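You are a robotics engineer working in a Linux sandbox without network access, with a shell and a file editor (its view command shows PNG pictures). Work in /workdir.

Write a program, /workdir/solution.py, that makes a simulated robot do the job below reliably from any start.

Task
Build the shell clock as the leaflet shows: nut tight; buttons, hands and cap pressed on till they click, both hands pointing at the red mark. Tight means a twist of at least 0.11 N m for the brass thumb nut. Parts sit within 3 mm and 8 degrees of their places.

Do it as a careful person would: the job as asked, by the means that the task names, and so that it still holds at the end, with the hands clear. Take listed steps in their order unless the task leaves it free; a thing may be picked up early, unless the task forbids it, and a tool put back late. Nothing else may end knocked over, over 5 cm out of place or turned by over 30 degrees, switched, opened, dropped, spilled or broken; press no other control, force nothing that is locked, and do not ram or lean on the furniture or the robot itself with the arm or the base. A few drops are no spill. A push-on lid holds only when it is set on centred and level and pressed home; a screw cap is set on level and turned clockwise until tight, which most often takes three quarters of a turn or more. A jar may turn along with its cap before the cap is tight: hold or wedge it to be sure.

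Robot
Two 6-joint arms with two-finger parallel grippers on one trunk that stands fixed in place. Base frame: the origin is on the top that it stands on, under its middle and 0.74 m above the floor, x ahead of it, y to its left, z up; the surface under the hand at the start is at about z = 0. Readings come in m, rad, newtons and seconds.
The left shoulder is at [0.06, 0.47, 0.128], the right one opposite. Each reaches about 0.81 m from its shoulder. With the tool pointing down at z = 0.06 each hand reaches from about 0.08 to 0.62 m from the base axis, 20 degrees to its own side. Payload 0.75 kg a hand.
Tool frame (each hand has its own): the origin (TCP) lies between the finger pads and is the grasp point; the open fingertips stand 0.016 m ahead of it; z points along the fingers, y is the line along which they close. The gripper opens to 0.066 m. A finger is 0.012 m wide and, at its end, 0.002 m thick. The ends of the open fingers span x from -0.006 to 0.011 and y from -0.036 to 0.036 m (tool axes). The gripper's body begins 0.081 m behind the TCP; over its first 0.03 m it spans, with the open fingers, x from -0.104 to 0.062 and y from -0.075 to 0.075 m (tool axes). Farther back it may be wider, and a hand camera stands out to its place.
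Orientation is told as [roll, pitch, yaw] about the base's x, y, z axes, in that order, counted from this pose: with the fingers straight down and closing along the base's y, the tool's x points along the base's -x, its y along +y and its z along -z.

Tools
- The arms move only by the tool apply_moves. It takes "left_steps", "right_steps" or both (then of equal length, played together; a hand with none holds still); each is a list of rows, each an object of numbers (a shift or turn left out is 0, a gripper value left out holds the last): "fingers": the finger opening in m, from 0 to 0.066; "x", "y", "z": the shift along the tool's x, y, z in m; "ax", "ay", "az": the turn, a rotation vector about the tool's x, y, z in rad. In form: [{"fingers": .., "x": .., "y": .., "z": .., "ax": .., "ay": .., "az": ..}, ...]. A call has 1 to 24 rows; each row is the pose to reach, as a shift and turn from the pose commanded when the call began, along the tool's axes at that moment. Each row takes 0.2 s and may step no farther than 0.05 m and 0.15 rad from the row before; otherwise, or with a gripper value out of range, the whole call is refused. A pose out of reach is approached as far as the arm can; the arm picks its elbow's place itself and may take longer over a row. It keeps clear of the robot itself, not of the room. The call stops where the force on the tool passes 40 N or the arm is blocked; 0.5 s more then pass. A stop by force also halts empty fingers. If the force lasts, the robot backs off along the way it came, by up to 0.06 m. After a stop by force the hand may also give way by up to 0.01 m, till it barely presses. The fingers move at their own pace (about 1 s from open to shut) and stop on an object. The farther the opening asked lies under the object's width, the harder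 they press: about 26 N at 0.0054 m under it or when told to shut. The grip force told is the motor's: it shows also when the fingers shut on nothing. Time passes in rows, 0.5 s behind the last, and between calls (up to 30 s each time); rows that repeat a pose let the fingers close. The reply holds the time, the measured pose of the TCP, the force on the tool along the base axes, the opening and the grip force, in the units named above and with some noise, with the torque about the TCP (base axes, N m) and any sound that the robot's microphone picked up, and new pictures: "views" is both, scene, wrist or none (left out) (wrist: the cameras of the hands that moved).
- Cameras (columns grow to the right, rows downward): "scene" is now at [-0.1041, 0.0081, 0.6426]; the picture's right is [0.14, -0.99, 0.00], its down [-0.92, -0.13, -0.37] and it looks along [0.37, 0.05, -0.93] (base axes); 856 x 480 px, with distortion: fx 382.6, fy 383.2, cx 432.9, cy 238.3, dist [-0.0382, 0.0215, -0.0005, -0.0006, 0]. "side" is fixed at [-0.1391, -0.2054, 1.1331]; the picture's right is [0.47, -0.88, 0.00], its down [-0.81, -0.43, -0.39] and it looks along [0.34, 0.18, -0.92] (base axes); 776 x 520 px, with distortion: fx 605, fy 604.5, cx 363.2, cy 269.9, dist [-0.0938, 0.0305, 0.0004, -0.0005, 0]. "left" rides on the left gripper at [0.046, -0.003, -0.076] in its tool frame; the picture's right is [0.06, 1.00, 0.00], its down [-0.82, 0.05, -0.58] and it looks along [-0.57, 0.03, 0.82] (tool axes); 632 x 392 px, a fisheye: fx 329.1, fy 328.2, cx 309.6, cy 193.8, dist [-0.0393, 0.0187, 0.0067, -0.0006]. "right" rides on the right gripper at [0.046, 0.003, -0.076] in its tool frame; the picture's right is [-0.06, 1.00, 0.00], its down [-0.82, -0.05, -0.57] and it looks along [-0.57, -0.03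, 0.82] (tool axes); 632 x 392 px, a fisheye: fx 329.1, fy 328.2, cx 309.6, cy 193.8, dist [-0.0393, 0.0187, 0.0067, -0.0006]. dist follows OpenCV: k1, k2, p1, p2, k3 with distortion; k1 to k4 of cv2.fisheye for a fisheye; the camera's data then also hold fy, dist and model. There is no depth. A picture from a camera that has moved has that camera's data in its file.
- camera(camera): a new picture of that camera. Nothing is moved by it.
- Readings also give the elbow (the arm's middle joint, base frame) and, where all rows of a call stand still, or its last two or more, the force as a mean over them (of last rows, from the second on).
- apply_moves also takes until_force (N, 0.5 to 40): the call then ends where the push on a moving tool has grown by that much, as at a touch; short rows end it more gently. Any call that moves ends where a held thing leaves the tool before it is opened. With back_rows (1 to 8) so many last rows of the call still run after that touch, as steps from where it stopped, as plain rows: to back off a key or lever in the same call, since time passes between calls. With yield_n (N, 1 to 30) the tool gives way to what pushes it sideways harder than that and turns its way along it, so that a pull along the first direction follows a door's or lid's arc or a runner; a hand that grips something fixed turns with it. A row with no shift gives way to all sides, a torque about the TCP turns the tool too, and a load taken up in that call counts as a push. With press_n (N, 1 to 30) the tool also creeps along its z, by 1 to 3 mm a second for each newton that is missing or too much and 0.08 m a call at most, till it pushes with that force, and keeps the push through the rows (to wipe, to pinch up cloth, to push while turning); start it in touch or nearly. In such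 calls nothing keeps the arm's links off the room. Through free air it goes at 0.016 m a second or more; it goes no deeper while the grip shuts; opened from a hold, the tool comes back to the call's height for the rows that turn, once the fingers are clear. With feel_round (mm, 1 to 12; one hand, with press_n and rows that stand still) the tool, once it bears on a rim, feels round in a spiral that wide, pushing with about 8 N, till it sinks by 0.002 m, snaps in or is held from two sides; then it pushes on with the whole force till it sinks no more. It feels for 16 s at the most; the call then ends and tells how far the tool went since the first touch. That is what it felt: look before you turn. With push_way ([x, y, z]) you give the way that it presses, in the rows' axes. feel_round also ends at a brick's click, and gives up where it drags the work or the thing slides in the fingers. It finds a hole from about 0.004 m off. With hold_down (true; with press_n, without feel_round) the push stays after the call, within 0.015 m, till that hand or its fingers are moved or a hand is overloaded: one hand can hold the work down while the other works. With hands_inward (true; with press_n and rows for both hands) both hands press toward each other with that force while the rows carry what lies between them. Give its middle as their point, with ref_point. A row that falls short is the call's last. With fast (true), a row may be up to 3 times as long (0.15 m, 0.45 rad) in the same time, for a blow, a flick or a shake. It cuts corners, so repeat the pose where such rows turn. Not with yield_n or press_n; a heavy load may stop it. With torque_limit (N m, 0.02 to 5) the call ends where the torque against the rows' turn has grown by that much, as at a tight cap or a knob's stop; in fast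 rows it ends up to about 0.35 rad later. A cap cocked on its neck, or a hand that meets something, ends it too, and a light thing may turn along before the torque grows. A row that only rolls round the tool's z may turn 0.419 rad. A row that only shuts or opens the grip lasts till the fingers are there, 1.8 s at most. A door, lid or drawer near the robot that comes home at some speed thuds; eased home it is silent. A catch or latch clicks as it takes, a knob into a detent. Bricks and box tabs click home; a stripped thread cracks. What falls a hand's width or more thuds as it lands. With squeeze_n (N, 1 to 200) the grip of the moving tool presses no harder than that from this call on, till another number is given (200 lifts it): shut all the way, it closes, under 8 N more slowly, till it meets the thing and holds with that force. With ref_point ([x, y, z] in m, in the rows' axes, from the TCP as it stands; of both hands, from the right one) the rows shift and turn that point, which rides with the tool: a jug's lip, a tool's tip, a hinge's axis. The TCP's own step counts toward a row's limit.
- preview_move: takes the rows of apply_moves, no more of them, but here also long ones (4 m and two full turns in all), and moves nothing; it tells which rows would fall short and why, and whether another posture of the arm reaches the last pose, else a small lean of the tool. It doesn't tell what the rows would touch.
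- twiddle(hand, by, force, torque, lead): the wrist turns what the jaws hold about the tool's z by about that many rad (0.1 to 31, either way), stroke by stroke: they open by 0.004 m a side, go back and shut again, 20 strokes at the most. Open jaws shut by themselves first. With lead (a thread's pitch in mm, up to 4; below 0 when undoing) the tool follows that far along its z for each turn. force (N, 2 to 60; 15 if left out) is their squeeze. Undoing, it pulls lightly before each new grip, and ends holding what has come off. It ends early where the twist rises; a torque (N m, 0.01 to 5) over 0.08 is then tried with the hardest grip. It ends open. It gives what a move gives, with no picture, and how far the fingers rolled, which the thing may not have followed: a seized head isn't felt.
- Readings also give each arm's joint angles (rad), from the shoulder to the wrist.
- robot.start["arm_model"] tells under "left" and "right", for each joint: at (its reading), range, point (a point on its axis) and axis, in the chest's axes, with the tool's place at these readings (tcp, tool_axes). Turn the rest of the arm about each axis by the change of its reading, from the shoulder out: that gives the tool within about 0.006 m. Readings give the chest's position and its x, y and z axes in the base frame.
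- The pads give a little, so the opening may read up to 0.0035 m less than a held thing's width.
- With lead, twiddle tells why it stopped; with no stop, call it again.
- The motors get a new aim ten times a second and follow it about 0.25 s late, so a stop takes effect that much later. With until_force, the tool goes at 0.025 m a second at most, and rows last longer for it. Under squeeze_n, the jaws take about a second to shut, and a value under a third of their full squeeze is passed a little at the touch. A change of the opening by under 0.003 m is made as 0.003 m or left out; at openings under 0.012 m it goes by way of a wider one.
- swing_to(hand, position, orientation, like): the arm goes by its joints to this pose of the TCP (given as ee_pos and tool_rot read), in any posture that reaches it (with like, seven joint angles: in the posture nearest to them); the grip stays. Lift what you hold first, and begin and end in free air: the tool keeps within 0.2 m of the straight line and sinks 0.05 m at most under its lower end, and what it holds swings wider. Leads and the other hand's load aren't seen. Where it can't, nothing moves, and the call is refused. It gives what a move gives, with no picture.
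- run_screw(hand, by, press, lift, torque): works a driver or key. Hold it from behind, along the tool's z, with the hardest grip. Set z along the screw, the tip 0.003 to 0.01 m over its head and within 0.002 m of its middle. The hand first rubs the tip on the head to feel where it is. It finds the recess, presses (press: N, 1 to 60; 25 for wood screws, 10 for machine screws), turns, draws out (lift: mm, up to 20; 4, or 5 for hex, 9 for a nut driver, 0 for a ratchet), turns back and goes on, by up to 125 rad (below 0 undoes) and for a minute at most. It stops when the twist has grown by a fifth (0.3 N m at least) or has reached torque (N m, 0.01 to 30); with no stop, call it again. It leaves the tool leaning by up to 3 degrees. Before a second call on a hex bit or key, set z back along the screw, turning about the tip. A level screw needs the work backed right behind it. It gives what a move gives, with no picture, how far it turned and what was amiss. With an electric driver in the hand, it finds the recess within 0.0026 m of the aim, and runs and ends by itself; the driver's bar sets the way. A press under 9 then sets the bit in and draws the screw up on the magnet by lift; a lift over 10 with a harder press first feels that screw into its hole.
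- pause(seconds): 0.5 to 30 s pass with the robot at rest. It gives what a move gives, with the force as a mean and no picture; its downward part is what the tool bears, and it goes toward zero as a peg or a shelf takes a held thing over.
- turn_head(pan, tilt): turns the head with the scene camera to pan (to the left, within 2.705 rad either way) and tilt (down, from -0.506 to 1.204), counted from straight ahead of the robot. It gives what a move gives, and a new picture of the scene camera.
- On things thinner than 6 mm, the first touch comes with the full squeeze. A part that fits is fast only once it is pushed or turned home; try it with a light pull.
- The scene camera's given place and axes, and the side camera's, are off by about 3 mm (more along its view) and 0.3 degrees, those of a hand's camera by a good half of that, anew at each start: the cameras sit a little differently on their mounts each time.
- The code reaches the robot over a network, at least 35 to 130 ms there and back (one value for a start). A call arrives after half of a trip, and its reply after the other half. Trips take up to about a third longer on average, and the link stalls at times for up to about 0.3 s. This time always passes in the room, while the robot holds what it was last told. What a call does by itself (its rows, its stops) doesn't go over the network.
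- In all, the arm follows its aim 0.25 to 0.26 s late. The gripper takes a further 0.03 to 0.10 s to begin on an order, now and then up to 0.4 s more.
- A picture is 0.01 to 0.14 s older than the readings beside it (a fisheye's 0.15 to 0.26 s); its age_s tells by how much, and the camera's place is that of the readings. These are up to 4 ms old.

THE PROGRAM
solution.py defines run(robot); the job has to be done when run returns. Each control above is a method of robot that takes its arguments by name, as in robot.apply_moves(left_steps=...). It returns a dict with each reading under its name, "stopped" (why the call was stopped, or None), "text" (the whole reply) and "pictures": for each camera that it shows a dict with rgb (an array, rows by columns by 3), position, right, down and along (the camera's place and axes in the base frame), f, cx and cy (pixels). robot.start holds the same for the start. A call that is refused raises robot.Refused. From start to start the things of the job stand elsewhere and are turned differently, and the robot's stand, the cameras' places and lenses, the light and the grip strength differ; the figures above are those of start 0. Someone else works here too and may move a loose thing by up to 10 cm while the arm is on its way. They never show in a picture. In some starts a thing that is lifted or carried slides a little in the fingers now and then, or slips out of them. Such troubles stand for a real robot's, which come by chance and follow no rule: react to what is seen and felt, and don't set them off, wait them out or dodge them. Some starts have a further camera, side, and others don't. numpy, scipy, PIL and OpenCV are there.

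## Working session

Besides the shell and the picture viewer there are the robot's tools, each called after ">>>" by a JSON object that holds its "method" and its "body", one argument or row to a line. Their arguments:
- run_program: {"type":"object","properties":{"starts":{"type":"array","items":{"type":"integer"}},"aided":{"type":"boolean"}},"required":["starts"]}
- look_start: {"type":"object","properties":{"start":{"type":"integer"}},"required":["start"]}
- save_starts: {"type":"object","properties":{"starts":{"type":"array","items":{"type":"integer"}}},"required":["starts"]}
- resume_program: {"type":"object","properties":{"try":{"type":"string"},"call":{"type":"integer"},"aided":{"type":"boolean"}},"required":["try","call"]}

Start 0 reads:
time: 0.0
left_ee_pos: [0.2727, 0.425, 0.2989]
left_tool_rot: [0.004, 0.016, 0.0]
left_contact_force: [0.4, 0.2, 0.6]
left_wrist_torque: [-0.01, -0.05, 0.05]
left_opening: 0.0659
left_finger_force: 0.0
left_joint angles: [0.208, -0.428, 0.0, 1.754, 0.0, 1.833, 0.208]
left_elbow: [-0.009, 0.4851, 0.4261]
right_ee_pos: [0.3946, -0.4691, 0.2019]
right_tool_rot: [-0.002, 0.019, 0.009]
right_contact_force: [0.6, -0.4, 0.3]
right_wrist_torque: [-0.03, 0.0, 0.03]
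right_opening: 0.0659
right_finger_force: 0.1
right_joint angles: [0.003, -0.065, 0.0, 1.733, -0.002, 1.492, -0.005]
right_elbow: [0.0999, -0.4701, 0.431]
chest position: [0.0001, 0.0001, 0.1281]
chest axes: [[1.0, 0.0, 0.0], [0.0, 1.0, 0.0], [0.0, 0.0, 1.0]]
head pan, tilt: [0.145, 1.192]
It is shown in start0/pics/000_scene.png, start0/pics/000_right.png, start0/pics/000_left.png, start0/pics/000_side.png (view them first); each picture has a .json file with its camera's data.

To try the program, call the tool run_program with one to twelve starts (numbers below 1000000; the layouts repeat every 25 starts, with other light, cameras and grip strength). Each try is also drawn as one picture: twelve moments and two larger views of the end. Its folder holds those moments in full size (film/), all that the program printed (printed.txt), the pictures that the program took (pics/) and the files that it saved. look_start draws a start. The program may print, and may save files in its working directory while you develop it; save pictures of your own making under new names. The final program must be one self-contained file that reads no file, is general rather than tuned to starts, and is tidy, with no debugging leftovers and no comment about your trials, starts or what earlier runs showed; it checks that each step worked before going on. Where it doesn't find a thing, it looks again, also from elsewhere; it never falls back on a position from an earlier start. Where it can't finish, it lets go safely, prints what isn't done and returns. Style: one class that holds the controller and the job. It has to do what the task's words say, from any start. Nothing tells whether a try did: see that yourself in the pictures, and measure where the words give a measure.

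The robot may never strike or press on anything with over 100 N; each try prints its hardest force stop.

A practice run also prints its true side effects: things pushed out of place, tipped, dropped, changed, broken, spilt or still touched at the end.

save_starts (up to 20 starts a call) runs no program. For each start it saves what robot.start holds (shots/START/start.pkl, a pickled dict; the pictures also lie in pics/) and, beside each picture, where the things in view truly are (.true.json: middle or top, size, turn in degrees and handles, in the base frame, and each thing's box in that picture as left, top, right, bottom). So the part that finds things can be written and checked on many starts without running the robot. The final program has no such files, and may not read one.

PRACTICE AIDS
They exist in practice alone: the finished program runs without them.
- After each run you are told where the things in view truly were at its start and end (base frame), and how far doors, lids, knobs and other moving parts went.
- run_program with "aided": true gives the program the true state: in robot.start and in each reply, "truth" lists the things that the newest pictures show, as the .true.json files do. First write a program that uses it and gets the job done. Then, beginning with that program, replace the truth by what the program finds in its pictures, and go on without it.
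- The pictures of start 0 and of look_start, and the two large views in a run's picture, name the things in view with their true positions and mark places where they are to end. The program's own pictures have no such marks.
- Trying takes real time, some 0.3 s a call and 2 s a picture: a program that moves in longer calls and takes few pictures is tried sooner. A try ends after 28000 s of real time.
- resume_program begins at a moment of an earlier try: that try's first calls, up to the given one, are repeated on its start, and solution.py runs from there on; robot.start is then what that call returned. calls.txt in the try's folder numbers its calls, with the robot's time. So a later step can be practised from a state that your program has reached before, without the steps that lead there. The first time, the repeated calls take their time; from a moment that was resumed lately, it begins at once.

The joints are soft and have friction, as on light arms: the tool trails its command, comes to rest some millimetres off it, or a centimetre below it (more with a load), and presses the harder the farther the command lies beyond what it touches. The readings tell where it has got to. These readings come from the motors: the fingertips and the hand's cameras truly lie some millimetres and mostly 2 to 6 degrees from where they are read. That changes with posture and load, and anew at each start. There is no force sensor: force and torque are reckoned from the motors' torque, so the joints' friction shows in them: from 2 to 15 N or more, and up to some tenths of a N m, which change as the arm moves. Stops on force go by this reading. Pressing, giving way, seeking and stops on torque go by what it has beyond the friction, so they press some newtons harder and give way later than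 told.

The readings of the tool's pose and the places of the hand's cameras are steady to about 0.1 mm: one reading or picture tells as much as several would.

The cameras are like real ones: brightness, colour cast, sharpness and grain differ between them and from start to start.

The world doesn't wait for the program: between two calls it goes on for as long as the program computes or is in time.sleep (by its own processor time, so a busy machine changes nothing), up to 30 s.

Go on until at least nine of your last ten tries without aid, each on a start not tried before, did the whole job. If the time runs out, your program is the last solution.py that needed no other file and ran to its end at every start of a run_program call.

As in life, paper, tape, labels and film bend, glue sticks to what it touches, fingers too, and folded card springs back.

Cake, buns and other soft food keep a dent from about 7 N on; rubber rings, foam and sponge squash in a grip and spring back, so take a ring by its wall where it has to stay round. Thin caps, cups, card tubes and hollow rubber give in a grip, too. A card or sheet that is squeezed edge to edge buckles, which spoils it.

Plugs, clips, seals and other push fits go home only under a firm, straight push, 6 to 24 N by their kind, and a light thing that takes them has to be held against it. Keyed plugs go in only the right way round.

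```bash
cd /workdir; ls -laR . | head -50; cat start0/pics/*.json
```

```text
.:
total 16
drwxr-xr-x  4 agent agent 4096 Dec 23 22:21 .
drwxr-xr-x 22 root  root  4096 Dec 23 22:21 ..
drwxr-xr-x  2 agent agent 4096 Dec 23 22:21 pics
drwxr-xr-x  3 agent agent 4096 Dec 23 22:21 start0

./pics:
total 8
drwxr-xr-x 2 agent agent 4096 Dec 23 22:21 .
drwxr-xr-x 4 agent agent 4096 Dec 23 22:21 ..

./start0:
total 12
drwxr-xr-x 3 agent agent 4096 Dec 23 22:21 .
drwxr-xr-x 4 agent agent 4096 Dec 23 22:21 ..
drwxr-xr-x 2 agent agent 4096 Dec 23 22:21 pics

./start0/pics:
total 1936
drwxr-xr-x 2 agent agent   4096 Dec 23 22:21 .
drwxr-xr-x 3 agent agent   4096 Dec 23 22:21 ..
-rw-r--r-- 1 agent agent    275 Jan  1  1970 000_left.json
-rw-r--r-- 1 agent agent 318686 Jan  1  1970 000_left.png
-rw-r--r-- 1 agent agent    276 Jan  1  1970 000_right.json
-rw-r--r-- 1 agent agent 280340 Jan  1  1970 000_right.png
-rw-r--r-- 1 agent agent    278 Jan  1  1970 000_scene.json
-rw-r--r-- 1 agent agent 676887 Jan  1  1970 000_scene.png
-rw-r--r-- 1 agent agent    277 Jan  1  1970 000_side.json
-rw-r--r-- 1 agent agent 675794 Jan  1  1970 000_side.png
{"position": [0.2276, 0.4215, 0.3754], "right": [-0.0603, 0.9981, 0.0053], "down": [0.8255, 0.0469, 0.5624], "along": [0.5611, 0.0383, -0.8269], "f": 329.1, "cx": 309.6, "cy": 193.8, "fy": 328.2, "dist": [-0.0393, 0.0187, 0.0067, -0.0006], "model": "fisheye", "age_s": 0.208}{"position": [0.3494, -0.4662, 0.2788], "right": [0.0501, 0.9988, -0.0011], "down": [0.8283, -0.0409, 0.5588], "along": [0.558, -0.029, -0.8293], "f": 329.1, "cx": 309.6, "cy": 193.8, "fy": 328.2, "dist": [-0.0393, 0.0187, 0.0067, -0.0006], "model": "fisheye", "age_s": 0.178}{"position": [-0.1041, 0.0081, 0.6426], "right": [0.1436, -0.9896, 0.0], "down": [-0.9198, -0.1334, -0.3691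], "along": [0.3653, 0.053, -0.9294], "f": 382.6, "cx": 432.9, "cy": 238.3, "fy": 383.2, "dist": [-0.0382, 0.0215, -0.0005, -0.0006, 0], "model": "radial", "age_s": 0.035}{"position": [-0.1391, -0.2054, 1.1331], "right": [0.4701, -0.8826, 0.0], "down": [-0.8129, -0.433, -0.3895], "along": [0.3438, 0.1831, -0.921], "f": 605.0, "cx": 363.2, "cy": 269.9, "fy": 604.5, "dist": [-0.0938, 0.0305, 0.0004, -0.0005, 0], "model": "radial", "age_s": 0.116}
```

View /workdir/start0/pics/000_scene.png

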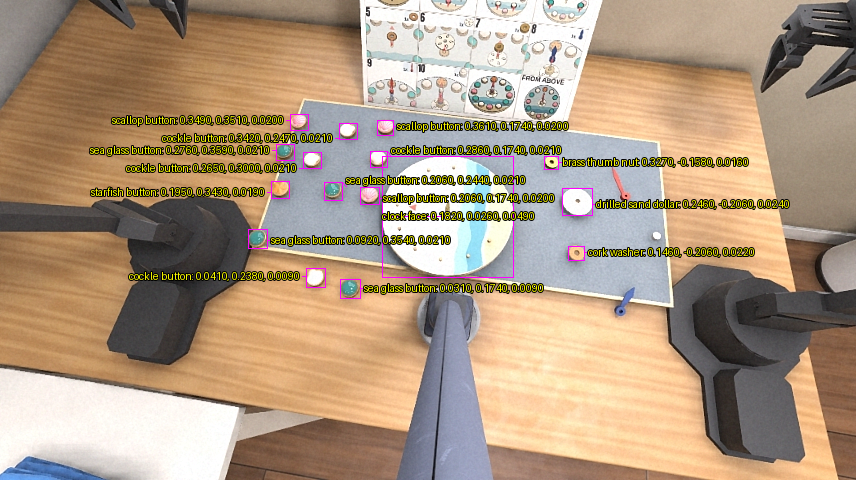

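View /workdir/start0/pics/000_side.png

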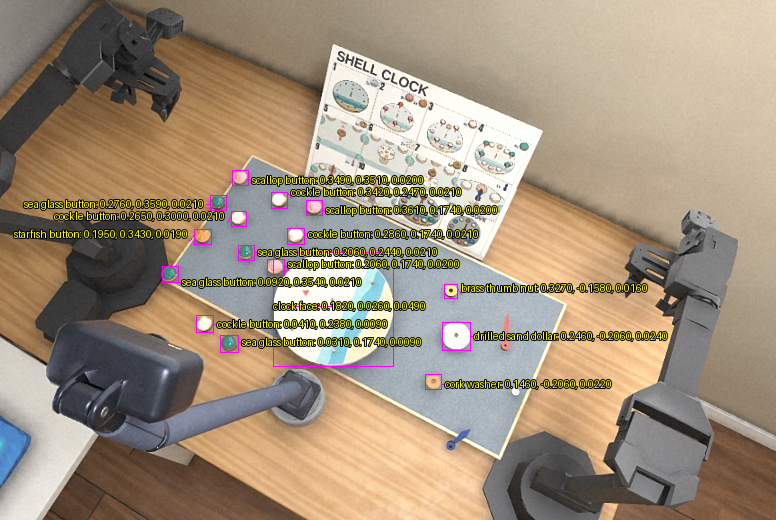

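View /workdir/start0/pics/000_left.png

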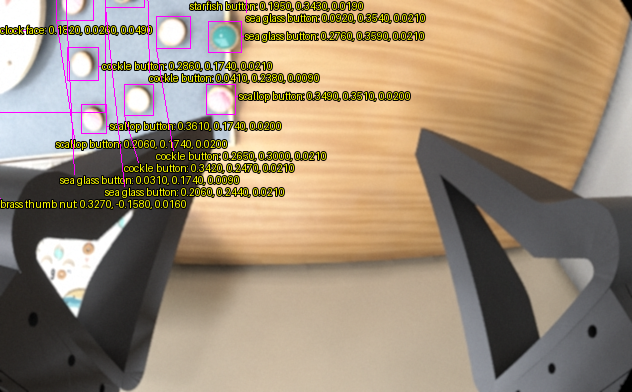

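View /workdir/start0/pics/000_right.png

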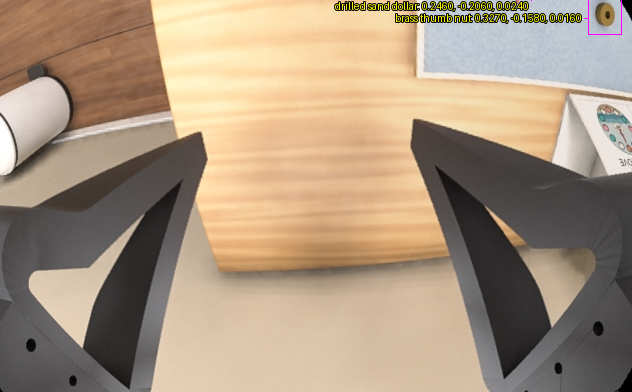

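>>> {"method": "save_starts", "body": {
  "starts": [0,1,2,3,4,5,6,7,8,9,10,11,12,13,14,15,16,17,18,19]
}}

```text
shots/0: start.pkl, pics/000_scene.true.json, pics/000_right.true.json, pics/000_left.true.json, pics/000_side.true.json
shots/1: start.pkl, pics/000_scene.true.json, pics/000_right.true.json, pics/000_left.true.json, pics/000_side.true.json
shots/2: start.pkl, pics/000_scene.true.json, pics/000_right.true.json, pics/000_left.true.json, pics/000_side.true.json
shots/3: start.pkl, pics/000_scene.true.json, pics/000_right.true.json, pics/000_left.true.json, pics/000_side.true.json
shots/4: start.pkl, pics/000_scene.true.json, pics/000_right.true.json, pics/000_left.true.json, pics/000_side.true.json
shots/5: start.pkl, pics/000_scene.true.json, pics/000_right.true.json, pics/000_left.true.json, pics/000_side.true.json
shots/6: start.pkl, pics/000_scene.true.json, pics/000_right.true.json, pics/000_left.true.json, pics/000_side.true.json
shots/7: start.pkl, pics/000_scene.true.json, pics/000_right.true.json, pics/000_left.true.json, pics/000_side.true.json
shots/8: start.pkl, pics/000_scene.true.json, pics/000_right.true.json, pics/000_left.true.json, pics/000_side.true.json
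shots/9: start.pkl, pics/000_scene.true.json, pics/000_right.true.json, pics/000_left.true.json, pics/000_side.true.json
shots/10: start.pkl, pics/000_scene.true.json, pics/000_right.true.json, pics/000_left.true.json, pics/000_side.true.json
shots/11: start.pkl, pics/000_scene.true.json, pics/000_right.true.json, pics/000_left.true.json, pics/000_side.true.json
shots/12: start.pkl, pics/000_scene.true.json, pics/000_right.true.json, pics/000_left.true.json, pics/000_side.true.json
shots/13: start.pkl, pics/000_scene.true.json, pics/000_right.true.json, pics/000_left.true.json, pics/000_side.true.json
shots/14: start.pkl, pics/000_scene.true.json, pics/000_right.true.json, pics/000_left.true.json, pics/000_side.true.json
shots/15: start.pkl, pics/000_scene.true.json, pics/000_right.true.json, pics/000_left.true.json, pics/000_side.true.json
shots/16: start.pkl, pics/000_scene.true.json, pics/000_right.true.json, pics/000_left.true.json, pics/000_side.true.json
shots/17: start.pkl, pics/000_scene.true.json, pics/000_right.true.json, pics/000_left.true.json, pics/000_side.true.json
shots/18: start.pkl, pics/000_scene.true.json, pics/000_right.true.json, pics/000_left.true.json, pics/000_side.true.json
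shots/19: start.pkl, pics/000_scene.true.json, pics/000_right.true.json, pics/000_left.true.json, pics/000_side.true.json
```

```bash
cd /workdir; nproc; free -g; python3 -c "import cv2,scipy,numpy,sys;print(cv2.__version__,scipy.__version__,numpy.__version__,sys.version)"; pip list 2>/dev/null
```

```text
2
               total        used        free      shared  buff/cache   available
Mem:               3           0           3           0           0           3
Swap:              0           0           0
4.12.0 1.16.1 2.3.5 3.13.15 (main, Aug  5 2026, 12:25:43) [GCC 15.3.0]
```

```bash
cd /workdir; ls -R shots/0; python3 -c "
import json
for c in ['scene','side']:
  d=json.load(open('shots/0/pics/000_%s.true.json'%c))
  print(type(d))
  for t in (d if isinstance(d,list) else d.items()): print(t)
"; python3 -c "
import pickle
d=pickle.load(open('shots/0/start.pkl','rb'))
for k,v in d.items():
  if k=='pictures':
    for c,p in v.items(): print(c,{a:(b if a!='rgb' else b.shape) for a,b in p.items()})
  else: print(k,v)
"; python3 -c "
import importlib
for m in ['torch','sklearn','skimage','numba','matplotlib','mujoco','jax']:
  try: importlib.import_module(m); print(m,'ok')
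  except Exception as e: print(m,'no')
"; which gcc g++ cc
```

```text
shots/0:
pics
start.pkl

shots/0/pics:
000_left.json
000_left.png
000_left.true.json
000_right.json
000_right.png
000_right.true.json
000_scene.json
000_scene.png
000_scene.true.json
000_side.json
000_side.png
000_side.true.json
<class 'dict'>
('time_s', 0.0)
('things', [{'name': 'clock face', 'centre': [0.182, 0.026, 0.049], 'size': [0.23, 0.23, 0.074], 'yaw': 0.0, 'tilt': 0, 'foot_top_z': [0.012, 0.087], 'box': [382, 156, 513, 277]}, {'name': 'cork washer', 'centre': [0.146, -0.206, 0.022], 'size': [0.028, 0.028, 0.004], 'yaw': 90.0, 'tilt': 0, 'foot_top_z': [0.02, 0.024], 'box': [568, 246, 584, 260]}, {'name': 'drilled sand dollar', 'centre': [0.246, -0.206, 0.024], 'size': [0.054, 0.054, 0.007], 'yaw': 90.0, 'tilt': 0, 'foot_top_z': [0.02, 0.027], 'box': [562, 188, 592, 215]}, {'name': 'starfish button', 'centre': [0.195, 0.343, 0.019], 'size': [0.032, 0.032, 0.013], 'yaw': -175.0, 'tilt': 0, 'foot_top_z': [0.012, 0.025], 'box': [271, 181, 289, 198]}, {'name': 'scallop button', 'centre': [0.349, 0.351, 0.02], 'size': [0.032, 0.032, 0.016], 'yaw': -116.0, 'tilt': 0, 'foot_top_z': [0.012, 0.028], 'box': [290, 114, 308, 130]}, {'name': 'scallop button', 'centre': [0.206, 0.174, 0.02], 'size': [0.032, 0.032, 0.016], 'yaw': -90.0, 'tilt': 0, 'foot_top_z': [0.012, 0.028], 'box': [360, 187, 379, 204]}, {'name': 'scallop button', 'centre': [0.361, 0.174, 0.02], 'size': [0.032, 0.032, 0.016], 'yaw': -90.0, 'tilt': 0, 'foot_top_z': [0.012, 0.028], 'box': [377, 120, 393, 135]}, {'name': 'cockle button', 'centre': [0.286, 0.174, 0.021], 'size': [0.032, 0.032, 0.018], 'yaw': -90.0, 'tilt': 0, 'foot_top_z': [0.012, 0.03], 'box': [370, 151, 387, 167]}, {'name': 'cockle button', 'centre': [0.041, 0.238, 0.009],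 'size': [0.032, 0.032, 0.018], 'yaw': 135.0, 'tilt': 0, 'foot_top_z': [0.0, 0.018], 'box': [306, 268, 325, 287]}, {'name': 'cockle button', 'centre': [0.265, 0.3, 0.021], 'size': [0.032, 0.032, 0.018], 'yaw': 21.0, 'tilt': 0, 'foot_top_z': [0.012, 0.03], 'box': [303, 152, 321, 168]}, {'name': 'cockle button', 'centre': [0.342, 0.247, 0.021], 'size': [0.032, 0.032, 0.018], 'yaw': 27.0, 'tilt': 0, 'foot_top_z': [0.012, 0.03], 'box': [339, 123, 357, 139]}, {'name': 'sea glass button', 'centre': [0.031, 0.174, 0.009], 'size': [0.032, 0.032, 0.017], 'yaw': 125.0, 'tilt': 0, 'foot_top_z': [0.0, 0.017], 'box': [340, 279, 360, 298]}, {'name': 'sea glass button', 'centre': [0.276, 0.359, 0.021], 'size': [0.032, 0.032, 0.017], 'yaw': -16.0, 'tilt': 0, 'foot_top_z': [0.012, 0.029], 'box': [276, 144, 294, 160]}, {'name': 'sea glass button', 'centre': [0.206, 0.244, 0.021], 'size': [0.032, 0.032, 0.017], 'yaw': -90.0, 'tilt': 0, 'foot_top_z': [0.012, 0.029], 'box': [324, 182, 342, 200]}, {'name': 'sea glass button', 'centre': [0.092, 0.354, 0.021], 'size': [0.032, 0.032, 0.017], 'yaw': 146.0, 'tilt': 0, 'foot_top_z': [0.012, 0.029], 'box': [248, 229, 267, 248]}, {'name': 'brass thumb nut', 'centre': [0.327, -0.158, 0.016], 'size': [0.025, 0.025, 0.008], 'yaw': 25.0, 'tilt': 0, 'foot_top_z': [0.012, 0.02], 'box': [544, 156, 558, 169]}])
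<class 'dict'>
('time_s', 0.0)
('things', [{'name': 'clock face', 'centre': [0.182, 0.026, 0.049], 'size': [0.23, 0.23, 0.074], 'yaw': 0.0, 'tilt': 0, 'foot_top_z': [0.012, 0.087], 'box': [273, 252, 393, 366]}, {'name': 'cork washer', 'centre': [0.146, -0.206, 0.022], 'size': [0.028, 0.028, 0.004], 'yaw': 90.0, 'tilt': 0, 'foot_top_z': [0.02, 0.024], 'box': [425, 374, 441, 389]}, {'name': 'drilled sand dollar', 'centre': [0.246, -0.206, 0.024], 'size': [0.054, 0.054, 0.007], 'yaw': 90.0, 'tilt': 0, 'foot_top_z': [0.02, 0.027], 'box': [442, 322, 470, 350]}, {'name': 'starfish button', 'centre': [0.195, 0.343, 0.019], 'size': [0.032, 0.032, 0.013], 'yaw': -175.0, 'tilt': 0, 'foot_top_z': [0.012, 0.025], 'box': [194, 229, 211, 244]}, {'name': 'scallop button', 'centre': [0.349, 0.351, 0.02], 'size': [0.032, 0.032, 0.016], 'yaw': -116.0, 'tilt': 0, 'foot_top_z': [0.012, 0.028], 'box': [232, 170, 248, 185]}, {'name': 'scallop button', 'centre': [0.206, 0.174, 0.02], 'size': [0.032, 0.032, 0.016], 'yaw': -90.0, 'tilt': 0, 'foot_top_z': [0.012, 0.028], 'box': [267, 259, 284, 275]}, {'name': 'scallop button', 'centre': [0.361, 0.174, 0.02], 'size': [0.032, 0.032, 0.016], 'yaw': -90.0, 'tilt': 0, 'foot_top_z': [0.012, 0.028], 'box': [306, 200, 322, 215]}, {'name': 'cockle button', 'centre': [0.286, 0.174, 0.021], 'size': [0.032, 0.032, 0.018], 'yaw': -90.0, 'tilt': 0, 'foot_top_z': [0.012, 0.03], 'box': [287, 228, 304, 244]}, {'name': 'cockle button', 'centre': [0.041, 0.238, 0.009], 'size': [0.032, 0.032, 0.018], 'yaw': 135.0, 'tilt': 0, 'foot_top_z': [0.0, 0.018], 'box': [196, 315, 213, 332]}, {'name': 'cockle button', 'centre': [0.265, 0.3, 0.021], 'size': [0.032, 0.032, 0.018], 'yaw': 21.0, 'tilt': 0, 'foot_top_z': [0.012, 0.03], 'box': [231, 211, 246, 226]}, {'name': 'cockle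 button', 'centre': [0.342, 0.247, 0.021], 'size': [0.032, 0.032, 0.018], 'yaw': 27.0, 'tilt': 0, 'foot_top_z': [0.012, 0.03], 'box': [271, 192, 287, 208]}, {'name': 'sea glass button', 'centre': [0.031, 0.174, 0.009], 'size': [0.032, 0.032, 0.017], 'yaw': 125.0, 'tilt': 0, 'foot_top_z': [0.0, 0.017], 'box': [220, 335, 238, 352]}, {'name': 'sea glass button', 'centre': [0.276, 0.359, 0.021], 'size': [0.032, 0.032, 0.017], 'yaw': -16.0, 'tilt': 0, 'foot_top_z': [0.012, 0.029], 'box': [210, 195, 226, 210]}, {'name': 'sea glass button', 'centre': [0.206, 0.244, 0.021], 'size': [0.032, 0.032, 0.017], 'yaw': -90.0, 'tilt': 0, 'foot_top_z': [0.012, 0.029], 'box': [238, 245, 254, 260]}, {'name': 'sea glass button', 'centre': [0.092, 0.354, 0.021], 'size': [0.032, 0.032, 0.017], 'yaw': 146.0, 'tilt': 0, 'foot_top_z': [0.012, 0.029], 'box': [162, 266, 178, 282]}, {'name': 'brass thumb nut', 'centre': [0.327, -0.158, 0.016], 'size': [0.025, 0.025, 0.008], 'yaw': 25.0, 'tilt': 0, 'foot_top_z': [0.012, 0.02], 'box': [444, 284, 457, 298]}])
stopped None
text time: 0.0
left_ee_pos: [0.2727, 0.425, 0.2989]
left_tool_rot: [0.004, 0.016, 0.0]
left_contact_force: [0.4, 0.2, 0.6]
left_wrist_torque: [-0.01, -0.05, 0.05]
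left_opening: 0.0659
left_finger_force: 0.0
left_joint angles: [0.208, -0.428, 0.0, 1.754, 0.0, 1.833, 0.208]
left_elbow: [-0.009, 0.4851, 0.4261]
right_ee_pos: [0.3946, -0.4691, 0.2019]
right_tool_rot: [-0.002, 0.019, 0.009]
right_contact_force: [0.6, -0.4, 0.3]
right_wrist_torque: [-0.03, 0.0, 0.03]
right_opening: 0.0659
right_finger_force: 0.1
right_joint angles: [0.003, -0.065, 0.0, 1.733, -0.002, 1.492, -0.005]
right_elbow: [0.0999, -0.4701, 0.431]
chest position: [0.0001, 0.0001, 0.1281]
chest axes: [[1.0, 0.0, 0.0], [0.0, 1.0, 0.0], [0.0, 0.0, 1.0]]
head pan, tilt: [0.145, 1.192]
time 0.0
left_ee_pos [0.2727, 0.425, 0.2989]
left_tool_rot [0.004, 0.016, 0.0]
left_contact_force [0.4, 0.2, 0.6]
left_wrist_torque [-0.01, -0.05, 0.05]
left_opening 0.0659
left_finger_force 0.0
left_joint angles [0.208, -0.428, 0.0, 1.754, 0.0, 1.833, 0.208]
left_elbow [-0.009, 0.4851, 0.4261]
right_ee_pos [0.3946, -0.4691, 0.2019]
right_tool_rot [-0.002, 0.019, 0.009]
right_contact_force [0.6, -0.4, 0.3]
right_wrist_torque [-0.03, 0.0, 0.03]
right_opening 0.0659
right_finger_force 0.1
right_joint angles [0.003, -0.065, 0.0, 1.733, -0.002, 1.492, -0.005]
right_elbow [0.0999, -0.4701, 0.431]
chest position [0.0001, 0.0001, 0.1281]
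chest axes [[1.0, 0.0, 0.0], [0.0, 1.0, 0.0], [0.0, 0.0, 1.0]]
head pan, tilt [0.145, 1.192]
scene {'position': array([-0.1041,  0.0081,  0.6426]), 'right': array([ 0.1436, -0.9896,  0.    ]), 'down': array([-0.9198, -0.1334, -0.3691]), 'along': array([ 0.3653,  0.053 , -0.9294]), 'f': 382.6, 'cx': 432.9, 'cy': 238.3, 'fy': 383.2, 'dist': array([-0.0382,  0.0215, -0.0005, -0.0006,  0.    ]), 'model': 'radial', 'age_s': 0.035, 'rgb': (480, 856, 3)}
right {'position': array([ 0.3494, -0.4662,  0.2788]), 'right': array([ 0.0501,  0.9988, -0.0011]), 'down': array([ 0.8283, -0.0409,  0.5588]), 'along': array([ 0.558 , -0.029 , -0.8293]), 'f': 329.1, 'cx': 309.6, 'cy': 193.8, 'fy': 328.2, 'dist': array([-0.0393,  0.0187,  0.0067, -0.0006]), 'model': 'fisheye', 'age_s': 0.178, 'rgb': (392, 632, 3)}
left {'position': array([0.2276, 0.4215, 0.3754]), 'right': array([-0.0603,  0.9981,  0.0053]), 'down': array([0.8255, 0.0469, 0.5624]), 'along': array([ 0.5611,  0.0383, -0.8269]), 'f': 329.1, 'cx': 309.6, 'cy': 193.8, 'fy': 328.2, 'dist': array([-0.0393,  0.0187,  0.0067, -0.0006]), 'model': 'fisheye', 'age_s': 0.208, 'rgb': (392, 632, 3)}
side {'position': array([-0.1391, -0.2054,  1.1331]), 'right': array([ 0.4701, -0.8826,  0.    ]), 'down': array([-0.8129, -0.433 , -0.3895]), 'along': array([ 0.3438,  0.1831, -0.921 ]), 'f': 605.0, 'cx': 363.2, 'cy': 269.9, 'fy': 604.5, 'dist': array([-0.0938,  0.0305,  0.0004, -0.0005,  0.    ]), 'model': 'radial', 'age_s': 0.116, 'rgb': (520, 776, 3)}
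arm_model {'left': {'at': [0.20822, -0.42813, 0.0, 1.75336, 0.00035, 1.8326, 0.20682], 'range': [[-3.05433, 3.05433], [-1.81514, 1.22173], [0.0, 0.0], [0.03491, 3.10669], [-3.05433, 3.05433], [-1.8326, 2.19911], [-3.05433, 3.05433]], 'point': [[0.06, 0.47, -0.048], [0.06, 0.47, 0.0], [0.06, 0.47, 0.0], [-0.0088, 0.4845, 0.2977], [0.181, 0.4444, 0.3463], [0.2759, 0.4244, 0.3706], [0.2742, 0.4247, 0.2659]], 'axis': [[0.0, 0.0, -1.0], [0.2067, 0.9784, 0.0], [0.0, 0.0, 0.0], [0.2067, 0.9784, 0.0], [-0.9491, 0.2005, -0.243], [0.2068, 0.9784, -0.0003], [0.0161, -0.0031, 0.9999]], 'slides': [False, False, False, False, False, False, False], 'tcp': [0.2727, 0.425, 0.1709], 'tool_axes': [[-0.9999, 0.0006, 0.0153], [0.0007, 1.0, 0.0031], [-0.0153, 0.0031, -0.9999]]}, 'right': {'at': [0.00384, -0.06423, 0.0, 1.73381, -0.00122, 1.49243, -0.00524], 'range': [[-3.05433, 3.05433], [-1.81514, 1.22173], [0.0, 0.0], [0.03491, 3.10669], [-3.05433, 3.05433], [-1.8326, 2.19911], [-3.05433, 3.05433]], 'point': [[0.06, -0.47, -0.048], [0.06, -0.47, 0.0], [0.06, -0.47, 0.0], [0.1002, -0.4698, 0.3032], [0.2992, -0.4691, 0.2835], [0.3987, -0.4687, 0.2736], [0.3966, -0.4689, 0.1689]], 'axis': [[0.0, 0.0, 1.0], [-0.0038, 1.0, 0.0], [0.0, 0.0, 0.0], [-0.0038, 1.0, 0.0], [0.9951, 0.0037, -0.0986], [-0.0039, 1.0, -0.0013], [-0.0203, -0.0014, -0.9998]], 'slides': [False, False, False, False, False, False, False], 'tcp': [0.3947, -0.469, 0.0739], 'tool_axes': [[-0.9998, -0.0084, 0.0196], [-0.0084, 1.0, -0.0012], [-0.0195, -0.0013, -0.9998]]}}
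torch no
sklearn no
skimage no
numba no
matplotlib no
mujoco ok
jax nowhich: no gcc in (/usr/local/sbin:/usr/local/bin:/usr/sbin:/usr/bin:/sbin:/bin)
which: no g++ in (/usr/local/sbin:/usr/local/bin:/usr/sbin:/usr/bin:/sbin:/bin)
which: no cc in (/usr/local/sbin:/usr/local/bin:/usr/sbin:/usr/bin:/sbin:/bin)
```

```bash
cd /workdir; mkdir -p view; cat > montage.py <<'E'
import sys,cv2,numpy as np
def montage(files,out,cols=2,scale=1.0,crop=None):
    ims=[]
    for f in files:
        im=cv2.imread(f) if isinstance(f,str) else f
        if crop: im=im[crop[1]:crop[3],crop[0]:crop[2]]
        if scale!=1: im=cv2.resize(im,None,fx=scale,fy=scale,interpolation=cv2.INTER_CUBIC if scale>1 else cv2.INTER_AREA)
        im=im.copy()
        if isinstance(f,str): cv2.putText(im,f[-34:],(3,12),0,0.4,(0,0,255),1)
        ims.append(im)
    h=max(i.shape[0] for i in ims);w=max(i.shape[1] for i in ims)
    rows=(len(ims)+cols-1)//cols
    M=np.zeros((rows*h,cols*w,3),np.uint8)
    for k,i in enumerate(ims):
        M[k//cols*h:k//cols*h+i.shape[0],k%cols*w:k%cols*w+i.shape[1]]=i
    cv2.imwrite(out,M)
if __name__=='__main__':
    montage(sys.argv[4:],sys.argv[1],int(sys.argv[2]),float(sys.argv[3]))
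E
python3 montage.py view/a.png 2 1 shots/{0,1,2,3,4,5}/pics/000_scene.png
python3 - <<'E'
import cv2
im=cv2.imread('/workdir/shots/0/pics/000_side.png')
cv2.imwrite('/workdir/view/b.png',cv2.resize(im[30:270,290:560],None,fx=4,fy=4,interpolation=cv2.INTER_CUBIC))
E
```

```text
(no output)
```

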